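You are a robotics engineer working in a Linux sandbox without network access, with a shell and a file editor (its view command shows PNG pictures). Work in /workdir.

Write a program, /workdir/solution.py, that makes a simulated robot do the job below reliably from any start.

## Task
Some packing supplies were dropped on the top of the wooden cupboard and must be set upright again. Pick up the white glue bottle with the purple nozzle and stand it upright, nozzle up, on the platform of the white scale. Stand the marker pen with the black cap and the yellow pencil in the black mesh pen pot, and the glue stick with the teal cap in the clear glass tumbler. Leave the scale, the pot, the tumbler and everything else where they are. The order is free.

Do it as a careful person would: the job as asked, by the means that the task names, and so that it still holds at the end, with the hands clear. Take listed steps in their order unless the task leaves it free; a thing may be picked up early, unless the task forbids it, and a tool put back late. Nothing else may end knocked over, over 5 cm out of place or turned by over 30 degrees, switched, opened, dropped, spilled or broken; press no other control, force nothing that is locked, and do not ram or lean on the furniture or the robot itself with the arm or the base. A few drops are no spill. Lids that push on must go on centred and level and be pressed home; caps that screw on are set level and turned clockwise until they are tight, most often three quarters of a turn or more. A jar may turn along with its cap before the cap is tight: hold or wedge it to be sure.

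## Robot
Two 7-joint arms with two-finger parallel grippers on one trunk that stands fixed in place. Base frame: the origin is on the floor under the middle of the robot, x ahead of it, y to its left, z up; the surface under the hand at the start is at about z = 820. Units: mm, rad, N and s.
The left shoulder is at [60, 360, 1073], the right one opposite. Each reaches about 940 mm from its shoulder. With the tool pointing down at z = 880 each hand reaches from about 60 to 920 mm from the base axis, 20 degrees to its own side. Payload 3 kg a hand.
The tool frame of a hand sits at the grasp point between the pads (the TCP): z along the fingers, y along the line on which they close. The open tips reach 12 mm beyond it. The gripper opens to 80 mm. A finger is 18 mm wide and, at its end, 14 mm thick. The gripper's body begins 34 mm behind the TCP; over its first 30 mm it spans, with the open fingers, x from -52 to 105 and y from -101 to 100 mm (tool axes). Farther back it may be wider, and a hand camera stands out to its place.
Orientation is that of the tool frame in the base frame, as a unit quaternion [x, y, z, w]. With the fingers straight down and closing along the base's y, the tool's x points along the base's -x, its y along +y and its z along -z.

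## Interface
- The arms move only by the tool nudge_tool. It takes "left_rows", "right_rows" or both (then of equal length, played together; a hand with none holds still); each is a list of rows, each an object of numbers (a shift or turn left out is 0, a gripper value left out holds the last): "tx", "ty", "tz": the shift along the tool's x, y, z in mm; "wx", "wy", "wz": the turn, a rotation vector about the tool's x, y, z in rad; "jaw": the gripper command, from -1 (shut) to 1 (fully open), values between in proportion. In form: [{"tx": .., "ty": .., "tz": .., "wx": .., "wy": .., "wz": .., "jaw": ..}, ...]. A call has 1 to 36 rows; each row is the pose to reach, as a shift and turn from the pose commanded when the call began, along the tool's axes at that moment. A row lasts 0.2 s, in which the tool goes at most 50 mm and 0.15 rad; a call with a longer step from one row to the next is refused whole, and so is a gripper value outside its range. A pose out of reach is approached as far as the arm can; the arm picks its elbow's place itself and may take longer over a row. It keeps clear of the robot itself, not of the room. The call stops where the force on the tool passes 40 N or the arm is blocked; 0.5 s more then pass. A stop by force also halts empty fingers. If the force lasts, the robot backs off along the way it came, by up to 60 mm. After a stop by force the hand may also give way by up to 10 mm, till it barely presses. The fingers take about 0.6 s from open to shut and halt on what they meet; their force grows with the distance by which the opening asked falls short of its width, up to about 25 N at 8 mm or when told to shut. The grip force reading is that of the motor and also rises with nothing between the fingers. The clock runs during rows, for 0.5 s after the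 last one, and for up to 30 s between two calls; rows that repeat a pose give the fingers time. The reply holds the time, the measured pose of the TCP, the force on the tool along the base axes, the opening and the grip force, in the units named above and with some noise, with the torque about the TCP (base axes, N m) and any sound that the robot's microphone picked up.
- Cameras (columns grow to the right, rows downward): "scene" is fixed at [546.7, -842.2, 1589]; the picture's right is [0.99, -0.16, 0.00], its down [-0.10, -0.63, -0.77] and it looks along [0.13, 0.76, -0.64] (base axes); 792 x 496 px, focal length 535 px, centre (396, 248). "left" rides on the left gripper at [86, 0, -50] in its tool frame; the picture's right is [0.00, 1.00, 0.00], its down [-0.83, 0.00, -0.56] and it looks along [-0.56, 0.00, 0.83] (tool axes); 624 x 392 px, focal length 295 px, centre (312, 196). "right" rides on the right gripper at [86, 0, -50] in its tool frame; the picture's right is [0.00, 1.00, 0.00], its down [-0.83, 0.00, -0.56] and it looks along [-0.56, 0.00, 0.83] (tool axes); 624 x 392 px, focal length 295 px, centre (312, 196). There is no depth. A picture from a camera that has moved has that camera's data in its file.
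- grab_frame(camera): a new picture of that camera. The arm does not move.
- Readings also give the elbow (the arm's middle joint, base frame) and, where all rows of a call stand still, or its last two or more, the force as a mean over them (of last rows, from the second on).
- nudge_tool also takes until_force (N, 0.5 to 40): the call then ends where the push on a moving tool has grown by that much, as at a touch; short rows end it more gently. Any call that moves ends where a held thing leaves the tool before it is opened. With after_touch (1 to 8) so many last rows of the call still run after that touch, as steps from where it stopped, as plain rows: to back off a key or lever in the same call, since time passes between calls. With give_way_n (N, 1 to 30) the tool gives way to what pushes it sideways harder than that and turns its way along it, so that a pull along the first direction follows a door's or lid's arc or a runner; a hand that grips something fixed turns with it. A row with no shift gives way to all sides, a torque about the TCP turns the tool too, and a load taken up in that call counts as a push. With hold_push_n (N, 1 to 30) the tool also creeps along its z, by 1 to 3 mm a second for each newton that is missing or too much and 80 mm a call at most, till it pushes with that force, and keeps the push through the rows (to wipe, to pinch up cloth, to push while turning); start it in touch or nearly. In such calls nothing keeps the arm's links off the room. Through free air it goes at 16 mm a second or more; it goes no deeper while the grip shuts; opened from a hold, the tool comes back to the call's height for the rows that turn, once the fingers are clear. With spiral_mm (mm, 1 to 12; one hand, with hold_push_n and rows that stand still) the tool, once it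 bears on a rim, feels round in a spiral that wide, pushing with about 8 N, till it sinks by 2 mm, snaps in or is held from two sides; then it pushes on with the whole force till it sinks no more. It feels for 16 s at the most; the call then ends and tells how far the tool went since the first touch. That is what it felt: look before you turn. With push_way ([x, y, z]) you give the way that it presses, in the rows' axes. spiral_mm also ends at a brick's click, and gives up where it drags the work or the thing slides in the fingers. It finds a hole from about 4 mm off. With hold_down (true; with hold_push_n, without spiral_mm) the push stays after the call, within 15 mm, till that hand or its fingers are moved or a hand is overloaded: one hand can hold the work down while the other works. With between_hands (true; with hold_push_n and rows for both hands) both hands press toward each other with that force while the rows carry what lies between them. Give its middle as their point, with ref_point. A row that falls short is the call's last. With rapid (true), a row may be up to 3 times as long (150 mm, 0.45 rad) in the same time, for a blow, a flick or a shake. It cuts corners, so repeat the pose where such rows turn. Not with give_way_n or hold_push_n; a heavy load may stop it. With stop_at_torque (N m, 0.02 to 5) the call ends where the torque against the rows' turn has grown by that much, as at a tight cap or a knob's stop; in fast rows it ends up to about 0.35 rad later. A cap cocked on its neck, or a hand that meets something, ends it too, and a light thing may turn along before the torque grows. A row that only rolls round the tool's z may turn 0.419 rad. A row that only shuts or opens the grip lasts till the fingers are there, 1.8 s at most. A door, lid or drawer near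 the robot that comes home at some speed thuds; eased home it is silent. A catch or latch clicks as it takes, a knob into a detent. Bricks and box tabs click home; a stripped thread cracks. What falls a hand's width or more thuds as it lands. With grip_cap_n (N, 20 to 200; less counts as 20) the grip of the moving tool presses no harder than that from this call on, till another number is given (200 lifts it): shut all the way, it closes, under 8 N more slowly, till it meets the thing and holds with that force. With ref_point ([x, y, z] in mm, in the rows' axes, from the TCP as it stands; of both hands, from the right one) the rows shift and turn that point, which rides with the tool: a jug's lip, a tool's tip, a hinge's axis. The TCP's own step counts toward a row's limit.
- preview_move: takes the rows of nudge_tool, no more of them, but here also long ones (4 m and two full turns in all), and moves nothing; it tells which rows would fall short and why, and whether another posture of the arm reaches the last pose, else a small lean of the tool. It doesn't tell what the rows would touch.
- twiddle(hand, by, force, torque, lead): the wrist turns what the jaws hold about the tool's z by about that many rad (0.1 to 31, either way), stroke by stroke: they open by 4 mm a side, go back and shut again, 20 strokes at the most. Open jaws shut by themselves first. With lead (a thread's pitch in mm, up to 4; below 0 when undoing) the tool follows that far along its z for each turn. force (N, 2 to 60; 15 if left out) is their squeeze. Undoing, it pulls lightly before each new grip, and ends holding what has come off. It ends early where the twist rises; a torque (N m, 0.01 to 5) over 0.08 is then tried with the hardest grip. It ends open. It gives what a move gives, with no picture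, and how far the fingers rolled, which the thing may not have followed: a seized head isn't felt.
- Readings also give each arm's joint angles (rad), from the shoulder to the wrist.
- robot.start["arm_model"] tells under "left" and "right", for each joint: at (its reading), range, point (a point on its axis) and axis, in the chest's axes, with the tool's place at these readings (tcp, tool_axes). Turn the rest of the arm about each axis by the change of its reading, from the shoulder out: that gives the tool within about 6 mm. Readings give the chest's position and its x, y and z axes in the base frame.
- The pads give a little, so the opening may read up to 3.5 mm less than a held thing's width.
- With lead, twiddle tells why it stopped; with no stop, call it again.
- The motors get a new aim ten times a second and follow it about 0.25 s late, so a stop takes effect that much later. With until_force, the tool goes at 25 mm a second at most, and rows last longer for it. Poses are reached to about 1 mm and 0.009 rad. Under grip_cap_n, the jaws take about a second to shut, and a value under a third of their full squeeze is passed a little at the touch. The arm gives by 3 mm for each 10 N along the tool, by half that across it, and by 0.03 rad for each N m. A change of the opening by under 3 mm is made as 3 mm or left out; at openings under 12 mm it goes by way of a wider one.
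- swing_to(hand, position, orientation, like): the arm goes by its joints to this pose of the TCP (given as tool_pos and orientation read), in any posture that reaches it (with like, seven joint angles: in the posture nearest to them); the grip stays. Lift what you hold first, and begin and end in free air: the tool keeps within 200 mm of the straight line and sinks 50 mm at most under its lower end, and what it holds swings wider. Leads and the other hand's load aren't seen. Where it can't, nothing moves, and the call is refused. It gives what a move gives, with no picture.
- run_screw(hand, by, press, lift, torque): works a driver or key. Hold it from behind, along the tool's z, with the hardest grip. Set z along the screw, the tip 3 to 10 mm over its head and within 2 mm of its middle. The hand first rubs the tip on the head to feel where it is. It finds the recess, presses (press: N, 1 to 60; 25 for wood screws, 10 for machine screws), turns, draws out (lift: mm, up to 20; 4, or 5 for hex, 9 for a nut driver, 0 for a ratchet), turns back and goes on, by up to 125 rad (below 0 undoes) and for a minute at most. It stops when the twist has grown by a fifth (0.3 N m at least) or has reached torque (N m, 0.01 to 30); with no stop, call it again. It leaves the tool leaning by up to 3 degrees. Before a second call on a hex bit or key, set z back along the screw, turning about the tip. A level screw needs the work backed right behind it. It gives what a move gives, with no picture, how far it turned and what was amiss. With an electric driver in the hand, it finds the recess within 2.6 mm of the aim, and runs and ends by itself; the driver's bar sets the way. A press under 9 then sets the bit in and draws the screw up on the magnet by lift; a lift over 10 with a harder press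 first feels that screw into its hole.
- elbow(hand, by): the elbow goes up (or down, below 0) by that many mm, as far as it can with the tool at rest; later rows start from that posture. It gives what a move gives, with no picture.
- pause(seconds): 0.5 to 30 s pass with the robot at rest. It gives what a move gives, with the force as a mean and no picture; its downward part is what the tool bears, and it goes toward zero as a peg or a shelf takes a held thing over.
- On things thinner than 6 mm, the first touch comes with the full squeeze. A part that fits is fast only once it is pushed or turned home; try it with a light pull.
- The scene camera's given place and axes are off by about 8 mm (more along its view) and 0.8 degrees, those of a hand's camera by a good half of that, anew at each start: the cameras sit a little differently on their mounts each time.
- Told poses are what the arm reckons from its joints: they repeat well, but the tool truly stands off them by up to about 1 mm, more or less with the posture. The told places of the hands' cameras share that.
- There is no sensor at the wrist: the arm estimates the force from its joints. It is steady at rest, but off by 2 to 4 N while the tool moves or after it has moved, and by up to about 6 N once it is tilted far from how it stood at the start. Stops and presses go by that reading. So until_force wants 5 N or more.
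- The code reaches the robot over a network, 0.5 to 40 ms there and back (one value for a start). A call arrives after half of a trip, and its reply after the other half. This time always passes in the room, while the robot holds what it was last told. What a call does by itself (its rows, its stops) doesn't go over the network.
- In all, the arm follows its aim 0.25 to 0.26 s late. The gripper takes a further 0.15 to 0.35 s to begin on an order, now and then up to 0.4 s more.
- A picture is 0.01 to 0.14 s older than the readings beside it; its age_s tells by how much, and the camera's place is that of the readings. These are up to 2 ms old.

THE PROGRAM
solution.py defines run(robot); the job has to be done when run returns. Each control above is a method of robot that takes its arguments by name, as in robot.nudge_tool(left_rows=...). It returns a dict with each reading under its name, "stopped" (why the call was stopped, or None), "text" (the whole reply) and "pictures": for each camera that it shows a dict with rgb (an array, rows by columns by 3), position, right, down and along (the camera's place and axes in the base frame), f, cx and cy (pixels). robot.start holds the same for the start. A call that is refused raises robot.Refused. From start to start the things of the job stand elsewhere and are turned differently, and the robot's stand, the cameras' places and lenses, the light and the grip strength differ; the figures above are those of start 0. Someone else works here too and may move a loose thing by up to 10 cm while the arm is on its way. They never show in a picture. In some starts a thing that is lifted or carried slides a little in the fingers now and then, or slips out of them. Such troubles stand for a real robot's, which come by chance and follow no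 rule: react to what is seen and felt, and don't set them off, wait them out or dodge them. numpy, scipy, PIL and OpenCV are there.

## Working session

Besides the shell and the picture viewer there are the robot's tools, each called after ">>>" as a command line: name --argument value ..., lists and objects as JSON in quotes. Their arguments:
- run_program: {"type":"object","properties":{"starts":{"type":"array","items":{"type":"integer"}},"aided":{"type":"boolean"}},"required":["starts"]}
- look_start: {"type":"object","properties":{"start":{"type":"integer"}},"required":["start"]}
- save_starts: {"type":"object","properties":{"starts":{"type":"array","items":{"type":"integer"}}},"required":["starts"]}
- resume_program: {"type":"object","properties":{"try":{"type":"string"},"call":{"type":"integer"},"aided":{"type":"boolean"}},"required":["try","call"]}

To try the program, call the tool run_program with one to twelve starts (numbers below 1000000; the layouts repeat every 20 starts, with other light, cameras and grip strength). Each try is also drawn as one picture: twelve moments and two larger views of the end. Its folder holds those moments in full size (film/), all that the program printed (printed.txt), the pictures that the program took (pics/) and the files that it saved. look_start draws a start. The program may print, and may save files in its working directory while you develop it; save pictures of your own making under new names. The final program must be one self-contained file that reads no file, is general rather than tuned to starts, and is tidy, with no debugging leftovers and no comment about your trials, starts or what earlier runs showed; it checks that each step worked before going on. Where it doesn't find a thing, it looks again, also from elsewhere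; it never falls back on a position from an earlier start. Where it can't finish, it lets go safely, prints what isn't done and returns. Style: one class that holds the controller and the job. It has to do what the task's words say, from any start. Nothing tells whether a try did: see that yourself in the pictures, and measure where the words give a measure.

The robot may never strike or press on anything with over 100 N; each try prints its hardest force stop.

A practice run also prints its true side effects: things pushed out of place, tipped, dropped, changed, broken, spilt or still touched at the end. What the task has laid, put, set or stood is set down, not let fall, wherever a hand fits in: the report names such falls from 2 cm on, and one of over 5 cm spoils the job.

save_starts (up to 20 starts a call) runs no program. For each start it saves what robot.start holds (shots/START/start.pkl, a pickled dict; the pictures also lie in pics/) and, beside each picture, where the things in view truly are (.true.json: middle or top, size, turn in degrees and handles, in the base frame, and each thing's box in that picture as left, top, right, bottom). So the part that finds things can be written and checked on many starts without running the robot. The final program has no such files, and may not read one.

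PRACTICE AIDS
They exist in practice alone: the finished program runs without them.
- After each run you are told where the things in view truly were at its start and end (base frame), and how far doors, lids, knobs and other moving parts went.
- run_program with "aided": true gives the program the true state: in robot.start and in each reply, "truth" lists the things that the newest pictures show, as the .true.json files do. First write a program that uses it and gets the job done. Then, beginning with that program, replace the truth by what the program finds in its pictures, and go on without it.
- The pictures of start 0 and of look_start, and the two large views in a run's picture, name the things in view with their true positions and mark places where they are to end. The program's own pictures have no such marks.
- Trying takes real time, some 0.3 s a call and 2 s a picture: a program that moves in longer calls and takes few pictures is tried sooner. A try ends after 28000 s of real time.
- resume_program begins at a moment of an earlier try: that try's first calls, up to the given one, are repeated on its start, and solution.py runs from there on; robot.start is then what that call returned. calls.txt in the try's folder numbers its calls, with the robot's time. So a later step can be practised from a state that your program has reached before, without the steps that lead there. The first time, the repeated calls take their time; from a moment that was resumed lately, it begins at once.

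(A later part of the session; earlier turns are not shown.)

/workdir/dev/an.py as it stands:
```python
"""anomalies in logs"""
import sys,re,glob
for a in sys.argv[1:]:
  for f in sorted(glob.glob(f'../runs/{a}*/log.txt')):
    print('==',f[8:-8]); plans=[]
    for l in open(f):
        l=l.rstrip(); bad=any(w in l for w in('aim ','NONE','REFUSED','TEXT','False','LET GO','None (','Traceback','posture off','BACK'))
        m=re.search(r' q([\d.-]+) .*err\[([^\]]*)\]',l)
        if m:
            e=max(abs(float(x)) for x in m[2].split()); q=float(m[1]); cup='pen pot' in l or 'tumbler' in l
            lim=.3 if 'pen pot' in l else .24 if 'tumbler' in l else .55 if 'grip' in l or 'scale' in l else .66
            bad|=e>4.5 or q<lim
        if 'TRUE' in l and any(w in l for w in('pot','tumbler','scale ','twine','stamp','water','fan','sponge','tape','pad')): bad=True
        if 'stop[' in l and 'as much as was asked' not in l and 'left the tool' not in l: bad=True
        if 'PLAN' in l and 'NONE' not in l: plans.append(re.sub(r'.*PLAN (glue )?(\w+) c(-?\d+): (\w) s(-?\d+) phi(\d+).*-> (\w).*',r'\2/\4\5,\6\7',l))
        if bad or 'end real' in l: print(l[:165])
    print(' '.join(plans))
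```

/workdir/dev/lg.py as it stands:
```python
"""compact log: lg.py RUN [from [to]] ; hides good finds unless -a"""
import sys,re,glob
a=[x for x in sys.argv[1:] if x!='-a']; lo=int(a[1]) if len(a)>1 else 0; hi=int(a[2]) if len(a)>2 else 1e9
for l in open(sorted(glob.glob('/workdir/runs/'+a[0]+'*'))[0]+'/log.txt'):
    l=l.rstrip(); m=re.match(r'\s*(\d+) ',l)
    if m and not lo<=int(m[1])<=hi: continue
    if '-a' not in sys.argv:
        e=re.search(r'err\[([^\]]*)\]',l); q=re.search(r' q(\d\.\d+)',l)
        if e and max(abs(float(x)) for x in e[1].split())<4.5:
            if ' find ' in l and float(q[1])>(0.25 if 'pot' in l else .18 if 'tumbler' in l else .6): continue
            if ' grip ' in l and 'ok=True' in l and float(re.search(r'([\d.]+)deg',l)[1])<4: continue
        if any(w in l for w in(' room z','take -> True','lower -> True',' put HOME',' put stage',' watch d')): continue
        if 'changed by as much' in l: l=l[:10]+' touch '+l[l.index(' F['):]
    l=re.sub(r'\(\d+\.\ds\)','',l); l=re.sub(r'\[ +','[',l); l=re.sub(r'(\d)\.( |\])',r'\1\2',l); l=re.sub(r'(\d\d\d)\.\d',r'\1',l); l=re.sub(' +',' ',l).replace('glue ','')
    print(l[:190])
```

```bash
cd /workdir/runs/011_start5; ls; sed -n 234,246p calls.txt | cut -c1-260; cat printed.txt | head; cd ../017_start125; sed -n 118,124p calls.txt | cut -c1-260
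```

```text
calls.txt
film
film.png
log.txt
pics
printed.txt
solution.py
views.pkl
234 459.7 s nudge_tool
235 463.7 s swing_to
236 464.9 s swing_to
237 466.0 s pause
238 466.1 s grab_frame
239 466.1 s grab_frame
240 467.4 s nudge_tool
241 472.7 s nudge_tool
242 475.4 s nudge_tool
243 476.4 s pause
244 476.5 s grab_frame
245 476.6 s grab_frame
246 478.2 s nudge_tool
118 219.9 s swing_to
119 222.2 s swing_to
120 223.2 s pause
121 223.2 s grab_frame
122 225.3 s nudge_tool
123 228.7 s nudge_tool
124 229.7 s pause
```

```bash
cd /workdir/dev; cat p2_plan.py
```

```text
# ---------------------------------------------------------------- the robot's body

# Balls (x, y, z, radius) in the tool frame; a finger's y counts outward from the face of its pad.
FINGER = np.array([(x, y, 10.5, 1) for x in (-8, 8) for y in (1, 13)]
                  + [(-2, 7, 4.5, 7), (2, 7, 4.5, 7), (-5, 11, -4, 4), (5, 11, -4, 4),
                     (0, 10, -8, 9.5), (0, 13, -18, 11.5), (0, 15, -29, 12)], float)
PALM = np.array([(0, y, -56, 25) for y in np.linspace(-78, 78, 7)] + [(0, y, -82, 29) for y in (-75, -38, 38, 75)]
                + [(x, y, -47, 14) for x in (-7, 7) for y in (-88, 88)]
                + [(-40, y, z, 17) for y in (-6, 6) for z in (-52, -70)]
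                + [(91, 0, -65, 24), (62, 0, -78, 13), (40, 0, -86, 13), (0, -95, -105, 22),
                   (-42, 42, -130, 36), (0, 0, -120, 48), (0, 0, -165, 58), (0, 0, -220, 75)], float)
# Balls along the arm: between which two joints, how far along, radius.
LINKS = np.array([(1, 2, 0.6, 90), (2, 3, 0.5, 100), (3, 4, 0.25, 90), (3, 4, 0.5, 85), (3, 4, 0.75, 90),
                  (4, 5, 0, 95)])
FINGERS = np.arange(2 * len(FINGER) + len(PALM)) < 2 * len(FINGER)
WRIST, ARM_GAP = 207.0, 15.0
RESTING_JOINTS = np.array([0.0, -0.3, 0.0, 1.6, 0.0, 1.6, -0.8])
JOINT_CARE = np.array([1.0, 1.0, 1.5, 0.3, 0.7, 0.5, 0.1])
SEEDS = RESTING_JOINTS + np.array([(0, 0, 0, 0, q5, 0, q7) for q5 in (-1, 1) for q7 in (-1.5, 1.5)])
SPOKES = unit(np.delete(np.stack(combinations(*[(-1, 0, 1)] * 3), -1), 13, 0))


def hand_balls(width):
    """The balls of both fingers at this opening, then those of the rest of the hand."""
    finger = FINGER + np.multiply.outer(np.asarray(width)[..., None] / 2, (0, 1, 0, 0))
    return np.concatenate([finger, finger * (1, -1, 1, 1), np.broadcast_to(PALM, finger.shape[:-2] + PALM.shape)], -2)


def placed(pose, balls):
    """Balls given in a pose's frame, in the frame that holds the pose."""
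    middles = moved(pose, balls[..., :3])
    return np.concatenate([middles, np.broadcast_to(balls[..., 3:], middles.shape[:-1] + (1,))], -1)


def link_balls(joints):
    """The balls along an arm whose joints are at these places."""
    a, b = (joints[..., LINKS[:, k].astype(int), :] for k in (0, 1))
    middles = a + (b - a) * LINKS[:, 2:3]
    return np.concatenate([middles, np.broadcast_to(LINKS[:, 3:], middles.shape[:-1] + (1,))], -1)


def skin(balls):
    """Points on these balls."""
    return (balls[:, None, :3] + balls[:, None, 3:] * SPOKES).reshape(-1, 3)


def make_arm(model, chest, camera):
    """An arm's kinematics in the base frame; camera is the pose of its camera in the tool frame."""
    axes, tool = unit(model["axis"]), np.array(model["tool_axes"], float)
    cross = np.array([np.cross(np.eye(3), axis) for axis in axes])
    low, high = np.array(model["range"], float).T
    return Record(at=np.array(model["at"], float), low=low, high=high, points=np.array(model["point"]) + chest,
                  axes=axes, cross=cross, camera=camera, tool=frame(np.array(model["tcp"]) + chest, tool[2], tool[0]))


def forward(arm, postures):
    """The tool's poses, the joints' places and the joints' axes for rows of joint angles."""
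    angles = postures - arm.at
    turns = np.eye(3) + np.sin(angles)[..., None, None] * arm.cross
    turns += (1 - np.cos(angles))[..., None, None] * (arm.cross @ arm.cross)
    pose, points, axes = np.tile(np.eye(4), (len(postures), 1, 1)), [], []
    spin, shift = np.tile(np.eye(3), (len(postures), 1, 1)), 0
    for j in range(7):
        points.append(spin @ arm.points[j] + shift)
        axes.append(spin @ arm.axes[j])
        spin = spin @ turns[:, j]
        shift = points[j] - spin @ arm.points[j]
    pose[:, :3, :3], pose[:, :3, 3] = spin, shift
    return pose @ arm.tool, np.stack(points, 1), np.stack(axes, 1)


def jacobian(tools, points, axes):
    return np.swapaxes(np.concatenate([np.cross(axes, tools[:, None, :3, 3] - points) / 300, axes], -1), 1, 2)


def solve(arm, goals, postures, steps=30, relax=True):
    """Postures near the given ones that put the tool at the goals, and which of them do.

    With relax the spare freedom takes the joints away from their stops; else they move as little as they can."""
    for step in range(steps + 1):
        tools, points, axes = forward(arm, postures)
        spin = Rotation.from_matrix(goals[:, :3, :3] @ np.swapaxes(tools[:, :3, :3], 1, 2)).as_rotvec()
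        miss = np.hstack([(goals - tools)[:, :3, 3] / 300, spin])
        if step == steps:
            return postures, length(miss) < 0.004
        slope, drift = jacobian(tools, points, axes), np.zeros_like(postures)
        if relax and step < steps - 4:
            drift = 0.1 * JOINT_CARE * (RESTING_JOINTS - postures) + 0.5 * (
                np.maximum(arm.low + 0.7 - postures, 0) - np.maximum(postures - arm.high + 0.7, 0))
        miss = miss * np.minimum(1, 0.6 / (length(miss) + 1e-9))[:, None] - (slope @ drift[..., None])[..., 0]
        pull = np.linalg.solve(slope @ np.swapaxes(slope, 1, 2) + 0.002 * np.eye(6), miss[..., None])
        postures = np.clip(postures + drift + (pull * slope).sum(1), arm.low + 0.05, arm.high - 0.05)


def strain(arm, postures):
    """The cost of postures; it grows near the joints' stops and where the arm loses a direction of motion."""
    slope = jacobian(*forward(arm, postures))
    mobility = np.sqrt(np.abs(np.linalg.eigvalsh(slope @ np.swapaxes(slope, 1, 2))[:, 0]))
    margin = np.minimum(postures - arm.low, arm.high - postures)
    cost = (np.maximum(0.55 - margin, 0) ** 2).sum(1) * 30 + np.maximum(0.25 - mobility, 0) ** 2 * 150
    cost += 0.2 * (JOINT_CARE * (postures - RESTING_JOINTS) ** 2).sum(1)
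    return np.where((margin.min(1) > 0.17) & (mobility > 0.06) & (postures[:, 3] > 0.6), cost, np.inf)


def reach_cost(arm, tools):
    """A quick guess at how hard these poses are to reach."""
    far = length(tools[..., :3, 3] - WRIST * tools[..., :3, 2] - arm.points[0])
    return np.where((far < 795) & (tools[..., 2, 2] < 0.12), np.maximum(far - 690, 0) ** 2 / 2500, np.inf)


def best_postures(world, hand, tools):
    """For each pose of the tool the best posture found and its cost."""
    arm, now = world.arms[hand], world.postures[hand]
    seeds = np.vstack([SEEDS, now])
    postures, fits = solve(arm, np.repeat(tools, len(seeds), 0), np.tile(seeds, (len(tools), 1)))
    cost = np.full(len(postures), np.inf)
    gap = clearance(world, link_balls(forward(arm, postures[fits])[1]))
    cost[fits] = strain(arm, postures[fits]) + tightness(gap) + 0.25 * length(postures[fits] - now)
    best = cost.reshape(-1, len(seeds)).argmin(1) + len(seeds) * np.arange(len(tools))
    return postures[best], cost[best]


# ---------------------------------------------------------------- keeping clear

def clearance(world, balls, touching=False):
    """How far each set of balls stays from everything. Those marked as touching may touch the top or the scale."""
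    points, radius = balls[..., :3], balls[..., 3]
    x, y, height = points[..., 0], points[..., 1], points[..., 2] - world.z
    cells = [(x - ROOM_X[0]) / CELL, (y - ROOM_Y[0]) / CELL, height / CELL - 0.5]
    gap = ndimage.map_coordinates(world.clutter, cells, order=1, mode="nearest")
    gap = np.hypot(gap, np.maximum(ROOM_X[0] - x, 0) + np.maximum(height - ROOM_HEIGHT, 0)) - world.caution
    gap = np.minimum(gap, np.minimum(world.x[1] + 4 - x, np.minimum(y - world.y[0], world.y[1] - y) + 200))
    support = np.maximum(height, world.x[0] - 40 - x)
    for name, pose in world.poses.items():
        if name in SHAPES:
            gap = np.minimum(gap, thing_gap(SHAPES[name], pose, points))
        elif name in CUPS:
            ring = np.hypot(x - pose[0, 3], y - pose[1, 3]) - CUPS[name].radius
            gap = np.minimum(gap, np.hypot(ring, np.maximum(height - CUPS[name].height, 0)) - 2)
        else:
            beside = np.abs((points - pose[:3, 3]) @ pose[:3, :2]) - SCALE.half
            over, rise = beside.max(-1) < 0, height - SCALE.height
            support = np.where(over, rise, support)
            gap = np.minimum(gap, np.where(over, np.inf, np.hypot(length(np.maximum(beside, 0)), np.maximum(rise, 0))))
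    if world.other is not None and gap.size:
        apart = cdist(points.reshape(-1, 3), world.other[:, :3]) - world.other[:, 3]
        gap = np.minimum(gap, apart.min(1).reshape(gap.shape) - ARM_GAP)
    support = np.where(touching & (support - radius > -0.8), np.inf, support)
    return (np.minimum(gap, support) - radius).min(-1)


def clearance_at(world, poses, balls, touching=False):
    """The clearance of balls at each of many poses, worked out in parts to spare memory."""
    parts = np.array_split(poses, 1 + len(poses) // 250)
    return np.concatenate([clearance(world, placed(part, balls), touching) for part in parts])


def tightness(gap):
    """The cost of passing things by that gap."""
    return np.where(gap > 1, 8 * np.exp(-np.abs(gap) / 5) + 2 * np.exp(-np.abs(gap) / 25), np.inf)


def without(world, name):
    return altered(world, poses={other: pose for other, pose in world.poses.items() if other != name})


def front_limit(world, carrying, ends):
    """The least x for the tool between these two poses: what is carried stays over the top."""
    return min(world.x[0] + 80 if carrying else 340, ends[:, 0, 3].min())


def swing_is_safe(world, arm, start, end, load, carrying):
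    """Whether an arm keeps clear and near the straight line while it swings from one posture to another."""
    postures = np.linspace(start, end, 6 + int(25 * np.abs(end - start).max()))
    tools, joints, _ = forward(arm, postures)
    balls, path = np.concatenate([placed(tools, load), link_balls(joints)], 1), tools[:, :3, 3]
    gap, gone = clearance(world, balls), np.r_[0, length(np.diff(balls[:, :len(load), :3], axis=0)).mean(1).cumsum()]
    need = np.minimum(np.minimum(gap[0] + 0.1 * gone, gap[-1] + 0.1 * (gone[-1] - gone)) - 3, 35)
    front = front_limit(world, carrying, tools[[0, -1]]) - 15
    return ((gap > need).all() and length(path - np.linspace(path[0], path[-1], len(path))).max() < 140
            and path[:, 2].min() > path[[0, -1], 2].min() - 30 and path[:, 0].min() > front)


def route(world, hand, goal, load, carrying, spread, stride):
    """Postures, a stride apart at most, by which an arm can swing to the goal posture, or None."""
    arm, start, random = world.arms[hand], world.postures[hand], np.random.default_rng(0)
    if length(goal - start) < stride and swing_is_safe(world, arm, start, goal, load, carrying):
        return [goal]
    nodes = start + (goal - start) * np.clip(random.uniform(-0.2, 1.2, (1500, 1)), 0, 1)
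    nodes += random.normal(size=nodes.shape) * random.uniform(0.05, spread, (len(nodes), 1))
    ends = np.tile([start, goal], (100, 1))
    retreats = shifted(forward(arm, ends)[0], spread * random.normal((-150, 0, 100), 200, (len(ends), 3)))
    nodes[:3 * len(ends):3] = solve(arm, retreats, ends, 4, relax=False)[0]
    tools, joints, _ = forward(arm, nodes)
    good = np.minimum(clearance_at(world, tools, load), clearance(world, link_balls(joints))) > 40
    good &= (np.minimum(nodes - arm.low, arm.high - nodes).min(1) > 0.2) & (nodes[:, 3] > 0.6)
    good &= tools[:, 0, 3] > front_limit(world, carrying, forward(arm, ends[:2])[0])
    good &= tools[:, 2, 3] < world.z + (330 if carrying else 550)
    nodes = np.vstack([start, goal, nodes[good][:120]])
    apart, passed = cdist(nodes, nodes), {}
    effort = np.where(apart < stride, apart ** 1.2 + 0.5, np.inf)
    for _ in range(700):
        before, path = dijkstra(effort, indices=0, return_predecessors=True)[1], [1]
        if before[1] < 0:
            return None
        while path[0] != 0:
            path.insert(0, before[path[0]])
        for a, b in zip(path, path[1:]):
            if (a, b) not in passed:
                passed[a, b] = swing_is_safe(world, arm, nodes[a], nodes[b], load, carrying)
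            if not passed[a, b]:
                effort[a, b] = np.inf
                break
        else:
            return list(nodes[path[1:]])
    return None


def hidden_share(world, places, targets):
    """For each place of a camera: the share of the targets that it can't see."""
    sights = targets + np.linspace(0.06, 0.9, 20)[:, None, None, None] * (places[:, None] - targets)
    sights = np.concatenate([sights, np.zeros(sights.shape[:-1] + (1,))], -1)
    return (clearance(world, np.moveaxis(sights, 0, 2)) < 0).mean(1)


def vantages(world, hand, places, costs, target, load):
    """Postures, best first, in which a hand's camera looks at the target from one of these places."""
    arm = world.arms[hand]
    cameras = frame(places[:, None], (target - places)[:, None], heading(np.arange(5, 360, 30)))
    cameras[..., :3, :3] = cameras[..., :3, :3] @ turn([-0.15, 0, 0])
    tools = (cameras @ np.linalg.inv(arm.camera)).reshape(-1, 4, 4)
    cost = np.repeat(costs, cameras.shape[1]) + reach_cost(arm, tools) + np.where(tools[:, 0, 3] > 400, 0, np.inf)
    live = np.isfinite(cost)
    cost[live] += tightness(clearance_at(world, tools[live], load) - 38)
    order = [k for k in np.argsort(cost)[:120] if np.isfinite(cost[k])]
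    if not order:
        return []
    postures, effort = best_postures(world, hand, tools[order])
    effort += cost[order] + 0.5 * length(postures - world.postures[hand])
    return [postures[k] for k in np.argsort(effort)[:4] if np.isfinite(effort[k])]


# ---------------------------------------------------------------- grasps and moves

def make_grasps(name):
    """Ways to hold a thing: the tool's pose in the thing's frame, the width held and a cost."""
    shape, grasps = SHAPES[name], []
    for along, roll, bite, cost in HOLDS[name]:
        width = 2 * length(heading(roll)[:2] * (half_width(shape, along), half_width(shape, along, 2)))
        for slant, side in zip(*combinations(SLANTS, (1, -1))):
            out, back = heading(roll + 90), heading(roll + 90, slant)
            depth = max(11.5 * (back @ out) + 9 * abs(back[2]) - bite, 0)
            pose = frame(along * UP + depth * out, -back, side * np.cross(heading(roll), back))
            balls = placed(pose, hand_balls([width + 12, width]))
            gap = thing_gap(shape, np.eye(4), balls[..., :3]) - balls[..., 3]
            if gap[0].min() > 1.5 and gap[1].min() > -1.5:
                grasps.append(Record(pose=pose, width=width, cost=cost))
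    return grasps


def rolled(shape, pose):
    """The poses that a shape can't be told from."""
    angles = np.arange(0, 360, 15 if shape.round else 180)
    if shape.round:
        pose = frame(pose[:3, 3], pose[:3, 2], np.cross(UP, pose[:3, 2]) + (1e-6, 0, 0))
    return pose @ frame(np.zeros(3), UP, heading(angles))


def thing_balls(shape):
    """Balls that fill a shape."""
    along = np.linspace(-1, 1, 13) * shape.half
    wide, thick = half_width(shape, along), half_width(shape, along, 2)
    along = np.clip(along, thick - shape.half, shape.half - thick)
    return np.vstack([np.stack([side * (wide - thick), 0 * along, along, thick], 1) for side in (1, -1)[shape.round:]])


def way_free(world, name, pose):
    """The short first shift by which a thing best comes free of its neighbours."""
    sides = np.vstack([np.zeros(3), 6 * heading(np.arange(0, 360, 45)), 12 * heading(np.arange(0, 360, 45))])
    steps = sides[:, None] + np.array([15, 35, 60, 90])[:, None] * UP
    gap = clearance(world, placed(shifted(pose, steps), thing_balls(SHAPES[name])), True).min(1)
    return sides[np.argmax(np.minimum(gap, 7) - 0.2 * length(sides))] + 15 * UP


def along_way(poses, ways):
    """Poses all along ways that each consist of two shifts from a pose."""
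    steps = np.concatenate([np.linspace(0, ways[:, 0], 3)[:-1], np.linspace(ways[:, 0], ways[:, 1], 6)])
    return shifted(poses, steps)


def rate_strokes(world, hand, name, options, rise):
    """Completes options for taking (rise None) or setting down a thing, and adds to their cost.

    Each gets the jaws' opening, the ways of the empty and of the loaded hand, and the posture in which to enter."""
    arm, each, taking = world.arms[hand], np.arange(len(options)), rise is None
    tools, things = (np.array([getattr(option, key) for option in options]) for key in ("tool", "thing"))
    widths, back = np.array([option.grasp.width for option in options]), -tools[:, :3, 2]

    def rate(way, balls):
        gaps = clearance(world, placed(along_way(tools, way), balls), FINGERS)
        return tightness(gaps.min(0)) + 0.5 * tightness(gaps[-1] - 12)

    empty = np.stack([45 * back, HOVER * back if taking else 70 * back + 55 * UP], 1)
    plays = np.array([13, 7] if taking else [13, 7, 4.5])[:, None]
    openings = np.minimum(widths + 2 * plays, 80)
    opened = np.array([rate(empty, hand_balls(opening)) for opening in openings]) + 6 / plays
    first = np.broadcast_to(way_free(world, name, things[0]) if taking else 15 * UP, back.shape)
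    ends = [LIFT * UP, LIFT * unit(UP + 3 * back)] if taking else [(rise - 15) * UP]
    ways = np.array([np.stack([first, first + end], 1) for end in ends])
    loaded = np.array([rate(way, hand_balls(widths)) for way in ways])
    if taking:
        gaps = [clearance(world, placed(along_way(things, way)[2:], thing_balls(SHAPES[name]))).min(0) for way in ways]
        loaded[1] += 1 + 0.5 * np.maximum(np.minimum(gaps[0], 10) - gaps[1], 0) ** 2
    opening, full = openings[opened.argmin(0), each], ways[loaded.argmin(0), each]
    postures, cost = best_postures(world, hand, tools)
    inward = np.linspace(0.2, 0.8, 4)[:, None, None] * tools[:, :3, 3] * (0, -1, 0) + full[:, 1]
    walled = clearance(world, placed(shifted(tools, inward), PALM[-3:])).min(0) < -15
    cost += opened.min(0) + 0.5 * loaded.min(0) + 8 * walled
    for way in (full, empty) if taking else (empty, full):
        entry = postures
        for poses in along_way(tools, way)[2:]:
            entry, fits = solve(arm, poses, entry, 3, relax=False)
            cost += np.where(fits & (clearance(world, link_balls(forward(arm, entry)[1])) > 0), 0, np.inf)
        cost += 0.3 * strain(arm, entry)
    for k, option in enumerate(options):
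        option.cost += cost[k]
        option.opening, option.empty, option.loaded, option.entry = opening[k], empty[k], full[k], entry[k]


def lever(things, tools):
    """How far the heavy bottle's weight acts from the line on which the fingers close."""
    arm = things[..., :3, 3] + BOTTLE_BALANCE * things[..., :3, 2] - tools[..., :3, 3]
    return (np.cross(arm, UP) * tools[..., :3, 1]).sum(-1)


def lifted(name, option):
    """The grasp that a way of taking leads to: held far from its balance, the bottle swings down between the pads."""
    pull = lever(option.thing, option.tool)
    if name != "glue bottle" or abs(pull) < LONGEST_LEVER:
        return option.grasp
    swings = frame(np.zeros(3), heading(0, -np.sign(pull) * np.arange(0, 90, 3)), (1, 0, 0))
    things = option.tool @ swings @ np.linalg.inv(option.grasp.pose)
    thing = things[np.argmax(np.abs(lever(things, option.tool)) < 0.8 * LONGEST_LEVER)]
    return altered(option.grasp, pose=np.linalg.inv(thing) @ option.tool)


def handicap(world, name, things, tools, taking):
    """The cost of a slanting tool, of a pose like one that has failed, and of the bottle's twist on the pads."""
    cost = (tilt_of(-tools[..., :3, 2]) / 70) ** 4
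    for failed in world.failed:
        cost += 4 * (length(moved(tools - failed, 100 * np.eye(3))).max(-1) < 35)
    if name == "glue bottle":
        share = np.abs(lever(things, tools)) / LONGEST_LEVER
        cost += np.where(share < 1, 4.5 * share ** 4, 25 if taking else np.inf)
    return cost


def options_for(world, hand, name, groups, grasps, rise=None, bias=0.0, tries=3, most=350):
    """For each group of poses of a thing and each grasp: the best way to take it (rise None) or set it down there."""
    world, found = without(world, name), {}
    if not len(groups) or not grasps:
        return found
    tools = groups[:, None] @ np.array([grasp.pose for grasp in grasps])[:, None]
    least = np.array([grasp.width + (12 if rise is None else 9) for grasp in grasps])[:, None]
    least = np.broadcast_to(least, tools.shape[:3])
    plain = handicap(world, name, groups[:, None], tools, rise is None) + bias
    plain += 0.5 * np.array([grasp.cost for grasp in grasps])[:, None]
    x, y, z, height = np.moveaxis(tools[..., 2, :], -1, 0)
    tips = height + 11.5 * z - 9 * np.abs(x) - (least / 2 + 13) * np.abs(y)
    short = np.maximum(world.z - tips, 0)
    if rise:
        tools, plain = shifted(tools, short[..., None] * UP), plain + short
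    rough = np.where(short > (10 if rise else 1), np.inf, plain + reach_cost(world.arms[hand], tools))
    for g, live in enumerate(np.isfinite(rough).swapaxes(0, 1)):
        poses, balls = tools[:, g][live], hand_balls(least[0, g, 0])
        for way in (0 * UP, 70 * (UP if rise else -poses[:, :3, 2])):
            rough[:, g][live] += tightness(clearance_at(world, shifted(poses, way), balls, FINGERS))
    ranked = np.argsort(rough, -1)[..., :tries]
    rough = (np.take_along_axis(rough, ranked, -1) + 1.5 * np.arange(ranked.shape[-1])).reshape(len(groups), -1)
    rough += 2 * rough.argsort().argsort()
    picks = [np.unravel_index(k, ranked.shape) for k in rough.argsort(None)[:most] if np.isfinite(rough.flat[k])]
    options = [Record(hand=hand, key=(s, g), grasp=grasps[g], thing=groups[s, k], tool=tools[s, g, k],
                      cost=plain[s, g, k]) for s, g, k in ((s, g, ranked[s, g, rank]) for s, g, rank in picks)]
    if options:
        rate_strokes(world, hand, name, options, rise)
    for option in sorted(options, key=lambda option: -option.cost):
        if np.isfinite(option.cost):
            found[option.key] = option
    return found


def corrected(world, name, option):
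    """A way of taking a thing, made to suit where the thing has now been found; None if little of it would be left."""
    poses = rolled(SHAPES[name], world.poses[name])
    bias = 20 * length(poses[:, :3, 0] - option.thing[:3, 0])
    fresh = altered(option, thing=poses[bias.argmin()], tool=poses[bias.argmin()] @ option.grasp.pose)
    if length(moved(fresh.tool - option.tool, hand_balls(option.opening)[FINGERS, :3])).max() > 3:
        fresh = options_for(world, option.hand, name, poses[None], [option.grasp], None, bias).get((0, 0))
    return fresh if fresh and length(moved(fresh.tool - option.tool, PALM[:, :3])).max() < 30 else None


def goal_poses(world, name):
    """Poses in which a thing may be let go at its home, their costs, and from how high it has to come down."""
    shape, home = SHAPES[name], world.poses[HOMES[name]]
    if HOMES[name] not in CUPS:
        return on_pan(world, home, np.arange(0, 360, 10)), 0.0, SETTING
    cup, pen = CUPS[HOMES[name]], HOMES[name] == "pen pot"
    offsets = np.vstack([np.zeros(3)] + [far * heading(np.arange(0, 360, 60)) for far in ((10, 21) if pen else (10,))])
    which, spin, lean = combinations(range(len(offsets)), np.arange(0, 360, 15), (8, 17) if pen else (0,))
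    axes = heading(spin - 90, lean)
    middles = home[:3, 3] + offsets[which] + axes * (shape.half - 0.5 * cup.height)
    poses, rise = resting(shape, frame(middles, axes, heading(spin)), world.z + cup.floor), cup.height + 30
    way = shifted(poses[:, None], np.linspace(0, rise, 12)[:, None] * UP)
    gap = clearance(without(world, name), placed(way, thing_balls(shape)), True).min(1)
    return poses[gap > 3], 2 * tightness(gap[gap > 3] - 2), rise


def spare_poses(world, name):
    """Groups of poses on the free part of the top where a thing can wait for another grasp, and their costs."""
    shape, others, front = SHAPES[name], without(world, name), world.x[0]
    spots = level_grid(world.z, 20, (front + 70, front + 300), (-460, 461)).reshape(-1, 3)
    headroom = clearance(others, np.c_[spots + 60 * UP, np.zeros(len(spots))][:, None], True)
    merit = np.minimum(headroom, 110) - 0.08 * np.abs(spots[:, 1]) - 0.1 * np.abs(spots[:, 0] - front - 160)
    aims = [(heading(a), heading(a + 90)) for a in range(0, 360, 30)]
    if HOMES[name] != "pen pot":
        aims += [(UP, heading(a)) for a in range(0, 1 if shape.round else 180, 45)]
    chosen = []
    for axis, across in aims:
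        poses = resting(shape, frame(spots, axis, across), world.z)
        balls = placed(poses, thing_balls(shape))
        room = np.minimum(clearance(without(others, "scale"), balls, True), balls[..., 0].min(1) - front - 35)
        room[clearance(others, balls + (0, 0, 12, 12), True) < 0] = 0
        left = np.where(room > 15, merit + np.minimum(room, 50), -np.inf)
        for _ in range(14 if axis[2] and shape.round else 7):
            if np.isfinite(left.max()):
                chosen.append(poses[left.argmax()])
                left = np.where(length(spots - spots[left.argmax()]) < 75, -np.inf, left)
    costs = [5 * (name == "glue stick" and pose[2, 2] < 0.5) + 4 * ramp(pose[0, 3] - front, 130, 60) for pose in chosen]
    return np.array([rolled(shape, pose) for pose in chosen]), np.reshape(costs, (-1, 1, 1))


def cheapest(name, options, count=40):
    """The best of these options, the grasps that they lead to and their costs."""
    best = sorted(options.values(), key=lambda option: option.cost)[:count]
    return best, [lifted(name, option) for option in best], np.array([option.cost for option in best])[:, None]


def plan_move(world, name):
    """The next move for a thing, or None: how to take it, whether it then goes home, and how to set it down."""
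    poses, bias, rise = goal_poses(world, name)
    present, takes, ends, plans = rolled(SHAPES[name], world.poses[name]), {}, {}, []
    for hand in HANDS:
        takes[hand] = options_for(world, hand, name, present[None], GRASPS[name], tries=6)
        ends[hand] = options_for(world, hand, name, poses[None], GRASPS[name], rise, bias, tries=8)
        taken, grasps, costs = cheapest(name, takes[hand])
        puts = options_for(world, hand, name, poses[None], grasps, rise, costs + bias, tries=8)
        plans += [Record(cost=put.cost, take=taken[g], home=True, put=put) for (_, g), put in puts.items()]
    easiest = sum(min((o.cost for hand in HANDS for o in side[hand].values()), default=0) for side in (takes, ends))
    if min((plan.cost for plan in plans), default=np.inf) > easiest + DETOUR:
        spare, waiting = spare_poses(world, name)
        onward = np.full(len(spare), np.inf)
        for hand in HANDS:
            _, grasps, costs = cheapest(name, ends[hand])
            for (s, _), take in options_for(world, hand, name, spare, grasps, None, costs, 2).items():
                onward[s] = min(onward[s], take.cost)
        for hand in HANDS:
            taken, grasps, costs = cheapest(name, takes[hand])
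            puts = options_for(world, hand, name, spare, grasps, SETTING, costs + waiting + onward[:, None, None], 2)
            plans += [Record(cost=put.cost + DETOUR / 2, take=taken[g], home=False, put=put)
                      for (_, g), put in puts.items()]
    return min(plans, key=lambda plan: plan.cost, default=None)


GRASPS = {name: make_grasps(name) for name in SHAPES}
```

```bash
cd /workdir/dev; python an.py 017_start134 017_start135 017_start136 017_start139 | cut -c1-175; python lg.py 017_start126 62 130 | cut -c1-170
```

```text
== 017_start134
 40   52s  find scale v17 q0.78 [691.  247.  821.7] t0 err[-5. -3.] tt0 (1.7s)
 40   52s  find glue stick v17 q0.47 [954.2 373.7 870.2] t0 err[-11.8  -0.3   2.2] tt0 (15.3s)
 40   52s  find marker v17 q0.65 [616.3 504.  824.8] t93 err[-3.7 -3.  -4.2] tt0 (37.2s)
 46   87s PLAN glue stick c4: NONE (7.1s)
111  197s  grip v[34, 35] ok=True q0.52 moved[ 0.1  1.7 -1.4] 0.2deg tilt0 err[0.2 0.6 0.1] tt0 w25.0 (0.6s)
117  208s  grip v[36, 37] ok=True q0.45 moved[-0.  -0.2 -0.1] 0.0deg tilt0 err[ 0.9 -0.  -0.6] tt1 w25.0 (0.6s)
117  208s  find tumbler v[37] q0.16 [ 741.  -394.2  821.7] t0 err[-48.  -73.2] tt0 (0.1s)
193  350s  find marker v[57] q0.87 [620.7 502.1 830.3] t90 err[ 0.7 -4.9  1.3] tt0 (0.6s)
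235  423s  take -> False w43.7 F[0.6, 0.9, 0.5]
284  519s  find pen pot v[79] q0.27 [ 817.2 -185.5  821.7] t0 err[-2.8  6.5] tt0 (0.1s)
290  531s  find pen pot v[81] q0.19 [ 816.  -184.2  821.7] t0 err[-4.   7.8] tt0 (0.1s)
316  581s  find pen pot v[87] q0.17 [ 813.5 -191.8  821.7] t0 err[-6.5  0.2] tt0 (0.1s)
322  592s  grip v[89, 90] ok=True q0.77 moved[-0.3 -0.9 10.1] 0.4deg tilt8 err[-0.5 -3.7  8.7] tt83 w5.9 (0.1s)
322  592s  find pen pot v[89] q0.19 [ 813.5 -191.8  821.7] t0 err[-6.5  0.2] tt0 (0.1s)
327  597s  find pencil v[91, 92] q0.62 [ 837.5 -193.3  896.3] t37 err[-0.5 -2.3  0.3] tt61 (1.5s)
348  631s end real 2155s cpu 159 rss 287
stick/l40,45s stick/r33,0H bottle/r-30,105s bottle/r-20,77H marker/l-56,65s marker/r46,57H marker/r-12,77s marker/r40,57H pencil/r55,65H
== 017_start135
 59  107s  grip v[19, 20] ok=True q0.53 moved[ 0.4 -0.9 -1.8] 1.0deg tilt1 err[ 1.1 -1.3 -0.1] tt1 w24.2 (0.5s)
 88  158s  grip v[27, 28] ok=True q0.44 moved[ 0.1  0.5 -0.7] 1.8deg tilt2 err[ 0.6 -1.5 -0.4] tt2 w24.8 (0.4s)
 94  169s  grip v[29, 30] ok=True q0.53 moved[ 0.3  2.8 -5.2] 1.1deg tilt1 err[ 1.5  1.5 -5.7] tt1 w24.8 (0.6s)
 94  169s  find tumbler v[30] q0.17 [ 778.  -419.2  820.6] t0 err[ 1.  -2.2] tt0 (0.2s)
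227  408s  grip v[64, 65] ok=True q0.56 moved[ 4.8 -2.8  1.7] 0.6deg tilt8 err[ 5.3 -1.8  0.8] tt83 w19.0 (1.0s)
227  408s  find pen pot v[64] q0.44 [ 943.  -404.2  820.6] t0 err[ 4.  -7.2] tt0 (0.1s)
259  466s  grip v[72, 73] ok=True q0.27 moved[0. 0. 0.] 0.0deg tilt8 err[-0.7  1.  -0.7] tt83 w5.3 (0.7s)
259  466s  find pen pot v[72] q0.62 [ 941.8 -403.   820.6] t0 err[ 1.8 -6. ] tt0 (0.1s)
265  478s  find pen pot v[74] q0.15 [ 941.8 -403.   820.6] t0 err[ 2.8 -6. ] tt0 (0.1s)
300  533s end real 1887s cpu 144 rss 287
stick/l22,30s stick/r33,0H bottle/r-20,105s bottle/r-20,105s bottle/l-10,77H marker/l32,77s marker/r46,65H pencil/r55,77H
== 017_start136
 43   52s  find glue stick v17 q0.60 [962.6 286.4 870.2] t0 err[-2.4 -1.6  2.2] tt0 (43.3s)
 43   52s PLAN glue stick c4: NONE (1.9s)
 56   94s   aim left failed [962.6 286.4 870.2]
 56   94s PLAN glue stick c4: NONE (2.3s)
 71  112s PLAN glue stick c4: NONE (2.7s)
 80  132s  find glue stick v[27] q0.55 [961.6 285.2 870.2] t0 err[-3.4 -2.8  2.2] tt0 (0.3s)
120  202s  find tumbler v[36, 37] q0.17 [ 628.  -542.2  821.7] t0 err[ 1.  -0.2] tt0 (0.1s)
126  214s  grip v[38, 39] ok=True q0.40 moved[-0.   0.4  0.3] 0.9deg tilt1 err[ 0.9 -1.2 -1.8] tt0 w24.9 (0.1s)
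126  214s  find tumbler v[39] q0.11 [ 626.8 -543.5  821.7] t0 err[-0.2 -1.5] tt0 (0.0s)
161  266s  take -> False w80.1 F[0.0, 0.9, 0.2]
179  307s  find scale v[53] q0.50 [695.5  54.  821.7] t0 err[-0.5  4. ] tt0 (0.2s)
247  432s  find pen pot v[71] q0.20 [ 778.  -473.5  821.7] t0 err[-2.   1.5] tt0 (0.1s)
274  483s  find pen pot v[77] q0.19 [ 781.8 -474.8  821.7] t0 err[1.8 0.2] tt0 (0.1s)
280  494s  find pen pot v[79] q0.18 [ 780.5 -474.8  821.7] t0 err[0.5 0.2] tt0 (0.1s)
307  542s end real 1778s cpu 148 rss 287
stick/l40,45s stick/r33,0H bottle/r-70,77s bottle/r-50,90s bottle/r-30,77H marker/l-35,105s marker/r46,57H pencil/r38,65H
== 017_start139
 93  168s  find tumbler v[30] q0.17 [ 796.  -333.   819.8] t0 err[ 23. -26.] tt0 (0.1s)
157  279s    REFUSED swing_to it found no way there; nothing moved {'hand': 'left', 'position': [811.4213923899542, 252.21595462604546, 985.3098480560543], 'like': [
163  289s  grip v[48, 49] ok=True q0.65 moved[ 2.5 -6.6 -4.8] 5.8deg tilt6 err[-2.6  8.3  0.3] tt2 w61.9 (1.0s)
169  298s  lower -> False dz0.6
195  336s  find marker v[59] q0.43 [623.2 593.7 828.4] t90 err[-113.8   64.7   -0.6] tt0 (0.6s)
201  341s  take -> False w43.0 F[-0.2, -1.2, 0.2]
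220  385s  grip v[64, 65] ok=True q0.73 moved[ 6.7  0.1 11.2] 41.1deg tilt131 err[ 7.7 -0.6 10.7] tt0 w15.7 (0.7s)
226  398s  grip v[66, 67] ok=True q0.72 moved[-1.3  1.7  0.6] 1.8deg tilt90 err[-11.1  -2.4   4.2] tt41 w15.7 (0.1s)
228  401s  lower -> False dz40.6
234  404s  grip v[68, 69] ok=True q0.76 moved[0.8 0.7 1.1] 0.5deg tilt90 err[-10.7  -0.6   3.9] tt38 w15.7 (0.1s)
236  408s  lower -> False dz36.5
242  412s  grip v[70, 71] ok=True q0.70 moved[ 0.4  0.1 -0.1] 0.0deg tilt90 err[-9.7 -0.5  3.1] tt33 w15.7 (0.1s)
344  601s  find pencil v[98, 99] q0.81 [ 925.3 -264.5  897.8] t31 err[-3.7  5.5  1.8] tt84 (1.2s)
374  643s end real 2303s cpu 156 rss 287
stick/l22,0s stick/r40,30H bottle/r-40,105s bottle/r-40,105s bottle/l-10,77H marker/l8,90s marker/l8,90s marker/l-12,90s marker/r46,57H pencil/r55,65H
 62 120s touch F[1.7, -1.7, 0.9] z891
 66 121s TRUE stick moved [2 -1 -1] to [665, 75.0, 869] tilt 3
 70 127s PLAN stick c4: r s40 phi45 w24/50 g3.0 [t45 cam^ c3.7] @[668 77.7 868] -> HOME r s40 phi45 w24/33 g3.0 [t45 cam^ c16.6] @[928 -391 879] 
 80 144s find stick v[26] q0.52 [643 71.8 831] t90 err[-21.2 -3.2 -37.1] tt3 
 87 152s take -> False w50.0 F[-0.3, -1.4, -0.7]
 87 152s PLAN stick c4: r s40 phi45 w24/50 g3.0 [t45 cam^ c3.5] @[667 76 868] -> HOME r s40 phi45 w24/33 g3.0 [t45 cam^ c16.5] @[928 -391 879] 
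 96 170s find stick v[30] q0.52 [643 71.5 831] t90 err[-21.2 -3.5 -37.1] tt3 
103 178s take -> False w50.0 F[0.5, -1.7, 0.2]
103 178s PLAN stick c4: r s40 phi45 w24/50 g3.0 [t45 cam^ c3.7] @[667 76.1 868] -> HOME r s40 phi45 w24/33 g3.0 [t45 cam^ c16.7] @[928 -391 879] 
116 199s INHAND [-25.5 0.5 30.4] w23.7 g44.3 z1004
117 205s INHAND [-272 20.7 33.6] w0.0 g34.6 z833
117 206s stop[swing_to] e held thing left the tool; the commanded pose is now the measured one F[24.2, -32.4, 5.2] z1044
117 206s TEXT heard: thud
117 206s swing posture off 0.31
117 206s BACK OFF RuntimeError: the stick slipped out of the fingers
118 206s TRUE stick moved [5 -22 0] to [657, -121, 833] tilt 90
123 212s find stick v[35, 36] q0.51 [663 -153 872] t14 err[6.2 -32.9 39.5] tt90 
126 217s PLAN stick c4: r s40 phi45 w24/50 g3.0 [t45 cam^ c9.3] @[657 -118 831] -> HOME r s40 phi45 w24/33 g3.0 [t45 camv c23.3] @[928 -391 879] 
```

```bash
cd /workdir/dev; python lg.py 017_start139 190 300 -a | cut -c1-170; python rv.py 017_start139 64,65,66,67
```

```text
191 329s find marker v[58] q1.03 [765 456 828] t90 err[-2.2 2.4 -0.6] tt0 
193 331s TRUE marker pen moved [-30 75 0] to [738, 529, 829] tilt 1
195 336s find marker v[59] q0.43 [623 593 828] t90 err[-113 64.7 -0.6] tt0 
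201 341s find marker v[60, 61] q0.81 [735 531 828] t90 err[-1.5 2.3 -0.6] tt0 
201 341s take -> False w43.0 F[-0.2, -1.2, 0.2]
201 341s PLAN marker c4: l s8 phi90 w17/43 g0.0 [t0 cam^ c2.8] @[735 531 828] -> stage l s8 phi90 w17/43 g0.0 [t0 cam^ c18.0] @[766 80 828] 
205 354s find marker v[62] q0.98 [735 530 828] t90 err[-1.2 1.6 -0.6] tt0 
209 361s find marker v[63] q0.98 [736 530 828] t90 err[-0.9 1.1 -0.6] tt0 
213 366s INHAND [-8.3 1.3 4 ] w15.7 g32.9 z964
213 372s take -> True w15.7 F[-0.9, -0.7, -0.7]
213 372s put stage l s8 phi90 w17/43 g0.0 [t0 cam^ c2.9] @[766 80 828] 
213 372s route left 3 
217 384s watch d359 el19 side0.82 
220 385s grip v[64, 65] ok=True q0.73 moved[6.7 0.1 11.2] 41.1deg tilt131 err[7.7 -0.6 10.7] tt0 w15.7 
220 385s put stage l s15 phi131 w17/43 g0.0 [t41 cam^ c6.7] @[766 80 828] 
223 396s watch d458 el18 side0.68 
226 398s grip v[66, 67] ok=True q0.72 moved[-1.3 1.7 0.6] 1.8deg tilt90 err[-11.1 -2.4 4.2] tt41 w15.7 
226 398s put stage l s15 phi131 w17/43 g0.0 [t41 cam^ c8.6] @[766 80 828] 
228 398s TRUE pencil moved [-2 -1 0] to [815, -11.0, 824] tilt 0
228 401s stop[nudge_tool] and): the force on the tool changed by as much as was asked; the commanded pose now lies on the row's line, as far along as the tool got F[-0.6,
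228 401s lower -> False dz40.6
229 402s put stage l s15 phi131 w17/43 g0.0 [t41 cam^ c8.6] @[766 80 828] 
231 403s watch d458 el18 side0.73 
234 404s grip v[68, 69] ok=True q0.76 moved[0.8 0.7 1.1] 0.5deg tilt90 err[-10.7 -0.6 3.9] tt38 w15.7 
234 404s put stage l s14 phi130 w17/43 g0.0 [t41 cam^ c9.9] @[766 80 828] 
236 405s TRUE pencil moved [-2 0 0] to [813, -11.0, 824] tilt 1
236 408s stop[nudge_tool] hand): the force on the tool changed by as much as was asked; the commanded pose now lies on the row's line, as far along as the tool got F[-2.2
236 408s lower -> False dz36.5
237 409s put stage l s14 phi130 w17/43 g0.0 [t41 cam^ c9.9] @[766 80 828] 
239 411s watch d458 el18 side0.73 
242 412s grip v[70, 71] ok=True q0.70 moved[0.4 0.1 -0.1] 0.0deg tilt90 err[-9.7 -0.5 3.1] tt33 w15.7 
242 412s put stage l s14 phi130 w17/43 g0.0 [t41 cam^ c9.8] @[766 80 828] 
244 413s TRUE pencil moved [-8 0 0] to [805, -11.0, 824] tilt 0
244 413s INHAND [-6.9 1.4 -0.7] w15.7 g33.1 z842
245 419s stop[nudge_tool] hand): the force on the tool changed by as much as was asked; the commanded pose now lies on the row's line, as far along as the tool got F[-0.4
248 420s grip v[72, 73] ok=True q0.84 moved[8.1 3.2 1.4] 1.7deg tilt89 err[-0.5 2.2 1.1] tt7 w16.1 
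248 420s lower -> True dz0.8
249 420s TRUE marker pen moved [0 0 -6] to [775, 81.0, 829] tilt 1
253 425s find marker v[74, 75] q0.93 [774 84.3 828] t90 err[-0.8 3.3 -0.6] tt1 
253 425s PLAN marker c4: l s-12 phi90 w17/43 g0.0 [t0 cam^ c2.6] @[774 84.3 828] -> stage l s-12 phi90 w17/43 g0.0 [t0 cam^ c18.4] @[766 80 828] 
258 439s find marker v[76] q0.95 [774 84.1 828] t90 err[-0.6 3.1 -0.6] tt1 
262 445s find marker v[77] q0.92 [774 83.9 828] t90 err[-0.9 2.9 -0.6] tt1 
265 449s TRUE marker pen moved [-1 2 0] to [774, 83.0, 829] tilt 1
266 450s INHAND [12.5 2.1 4.6] w15.7 g32.8 z963
266 456s take -> True w15.7 F[0.0, -0.6, -0.6]
266 456s put stage l s-12 phi90 w17/43 g0.0 [t0 cam^ c3.2] @[766 80 828] 
268 464s watch d358 el19 side0.82 
271 464s grip v[78, 79] ok=True q0.80 moved[-0.3 1.2 -0.6] 0.6deg tilt89 err[0.6 0.5 -1 ] tt0 w15.7 
271 464s put stage l s-12 phi89 w17/43 g0.0 [t4 cam^ c2.8] @[766 80 828] 
277 473s grip v[80, 81] ok=True q0.70 moved[-0.2 0.5 0.4] 0.2deg tilt89 err[1.4 0.6 -1.3] tt3 w15.7 
277 473s lower -> True dz-0.1
282 479s find marker v[82, 83] q0.95 [765 80.9 828] t90 err[0.3 1.9 -1.6] tt1 
282 479s PLAN marker c4: r s46 phi57 w17/43 g0.9 [t33 cam^ c4.1] @[765 80.9 828] -> HOME r s46 phi57 w17/31 g0.9 [t49 camv c12.7] @[922 -254 890] 
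287 493s find marker v[84] q0.94 [764 77.9 828] t90 err[-0.1 -1.1 -1.6] tt1 
291 500s find marker v[85] q0.95 [764 77.9 828] t90 err[-0.2 -1.1 -1.6] tt1 
295 505s INHAND [35.4 -0.7 31.1] w19.2 g32.8 z965
295 511s take -> True w19.2 F[0.0, -0.6, -2.9]
295 511s put HOME r s46 phi57 w17/31 g0.9 [t49 camv c8.5] @[922 -254 890] 
298 520s watch d465 el21 side0.47 
```

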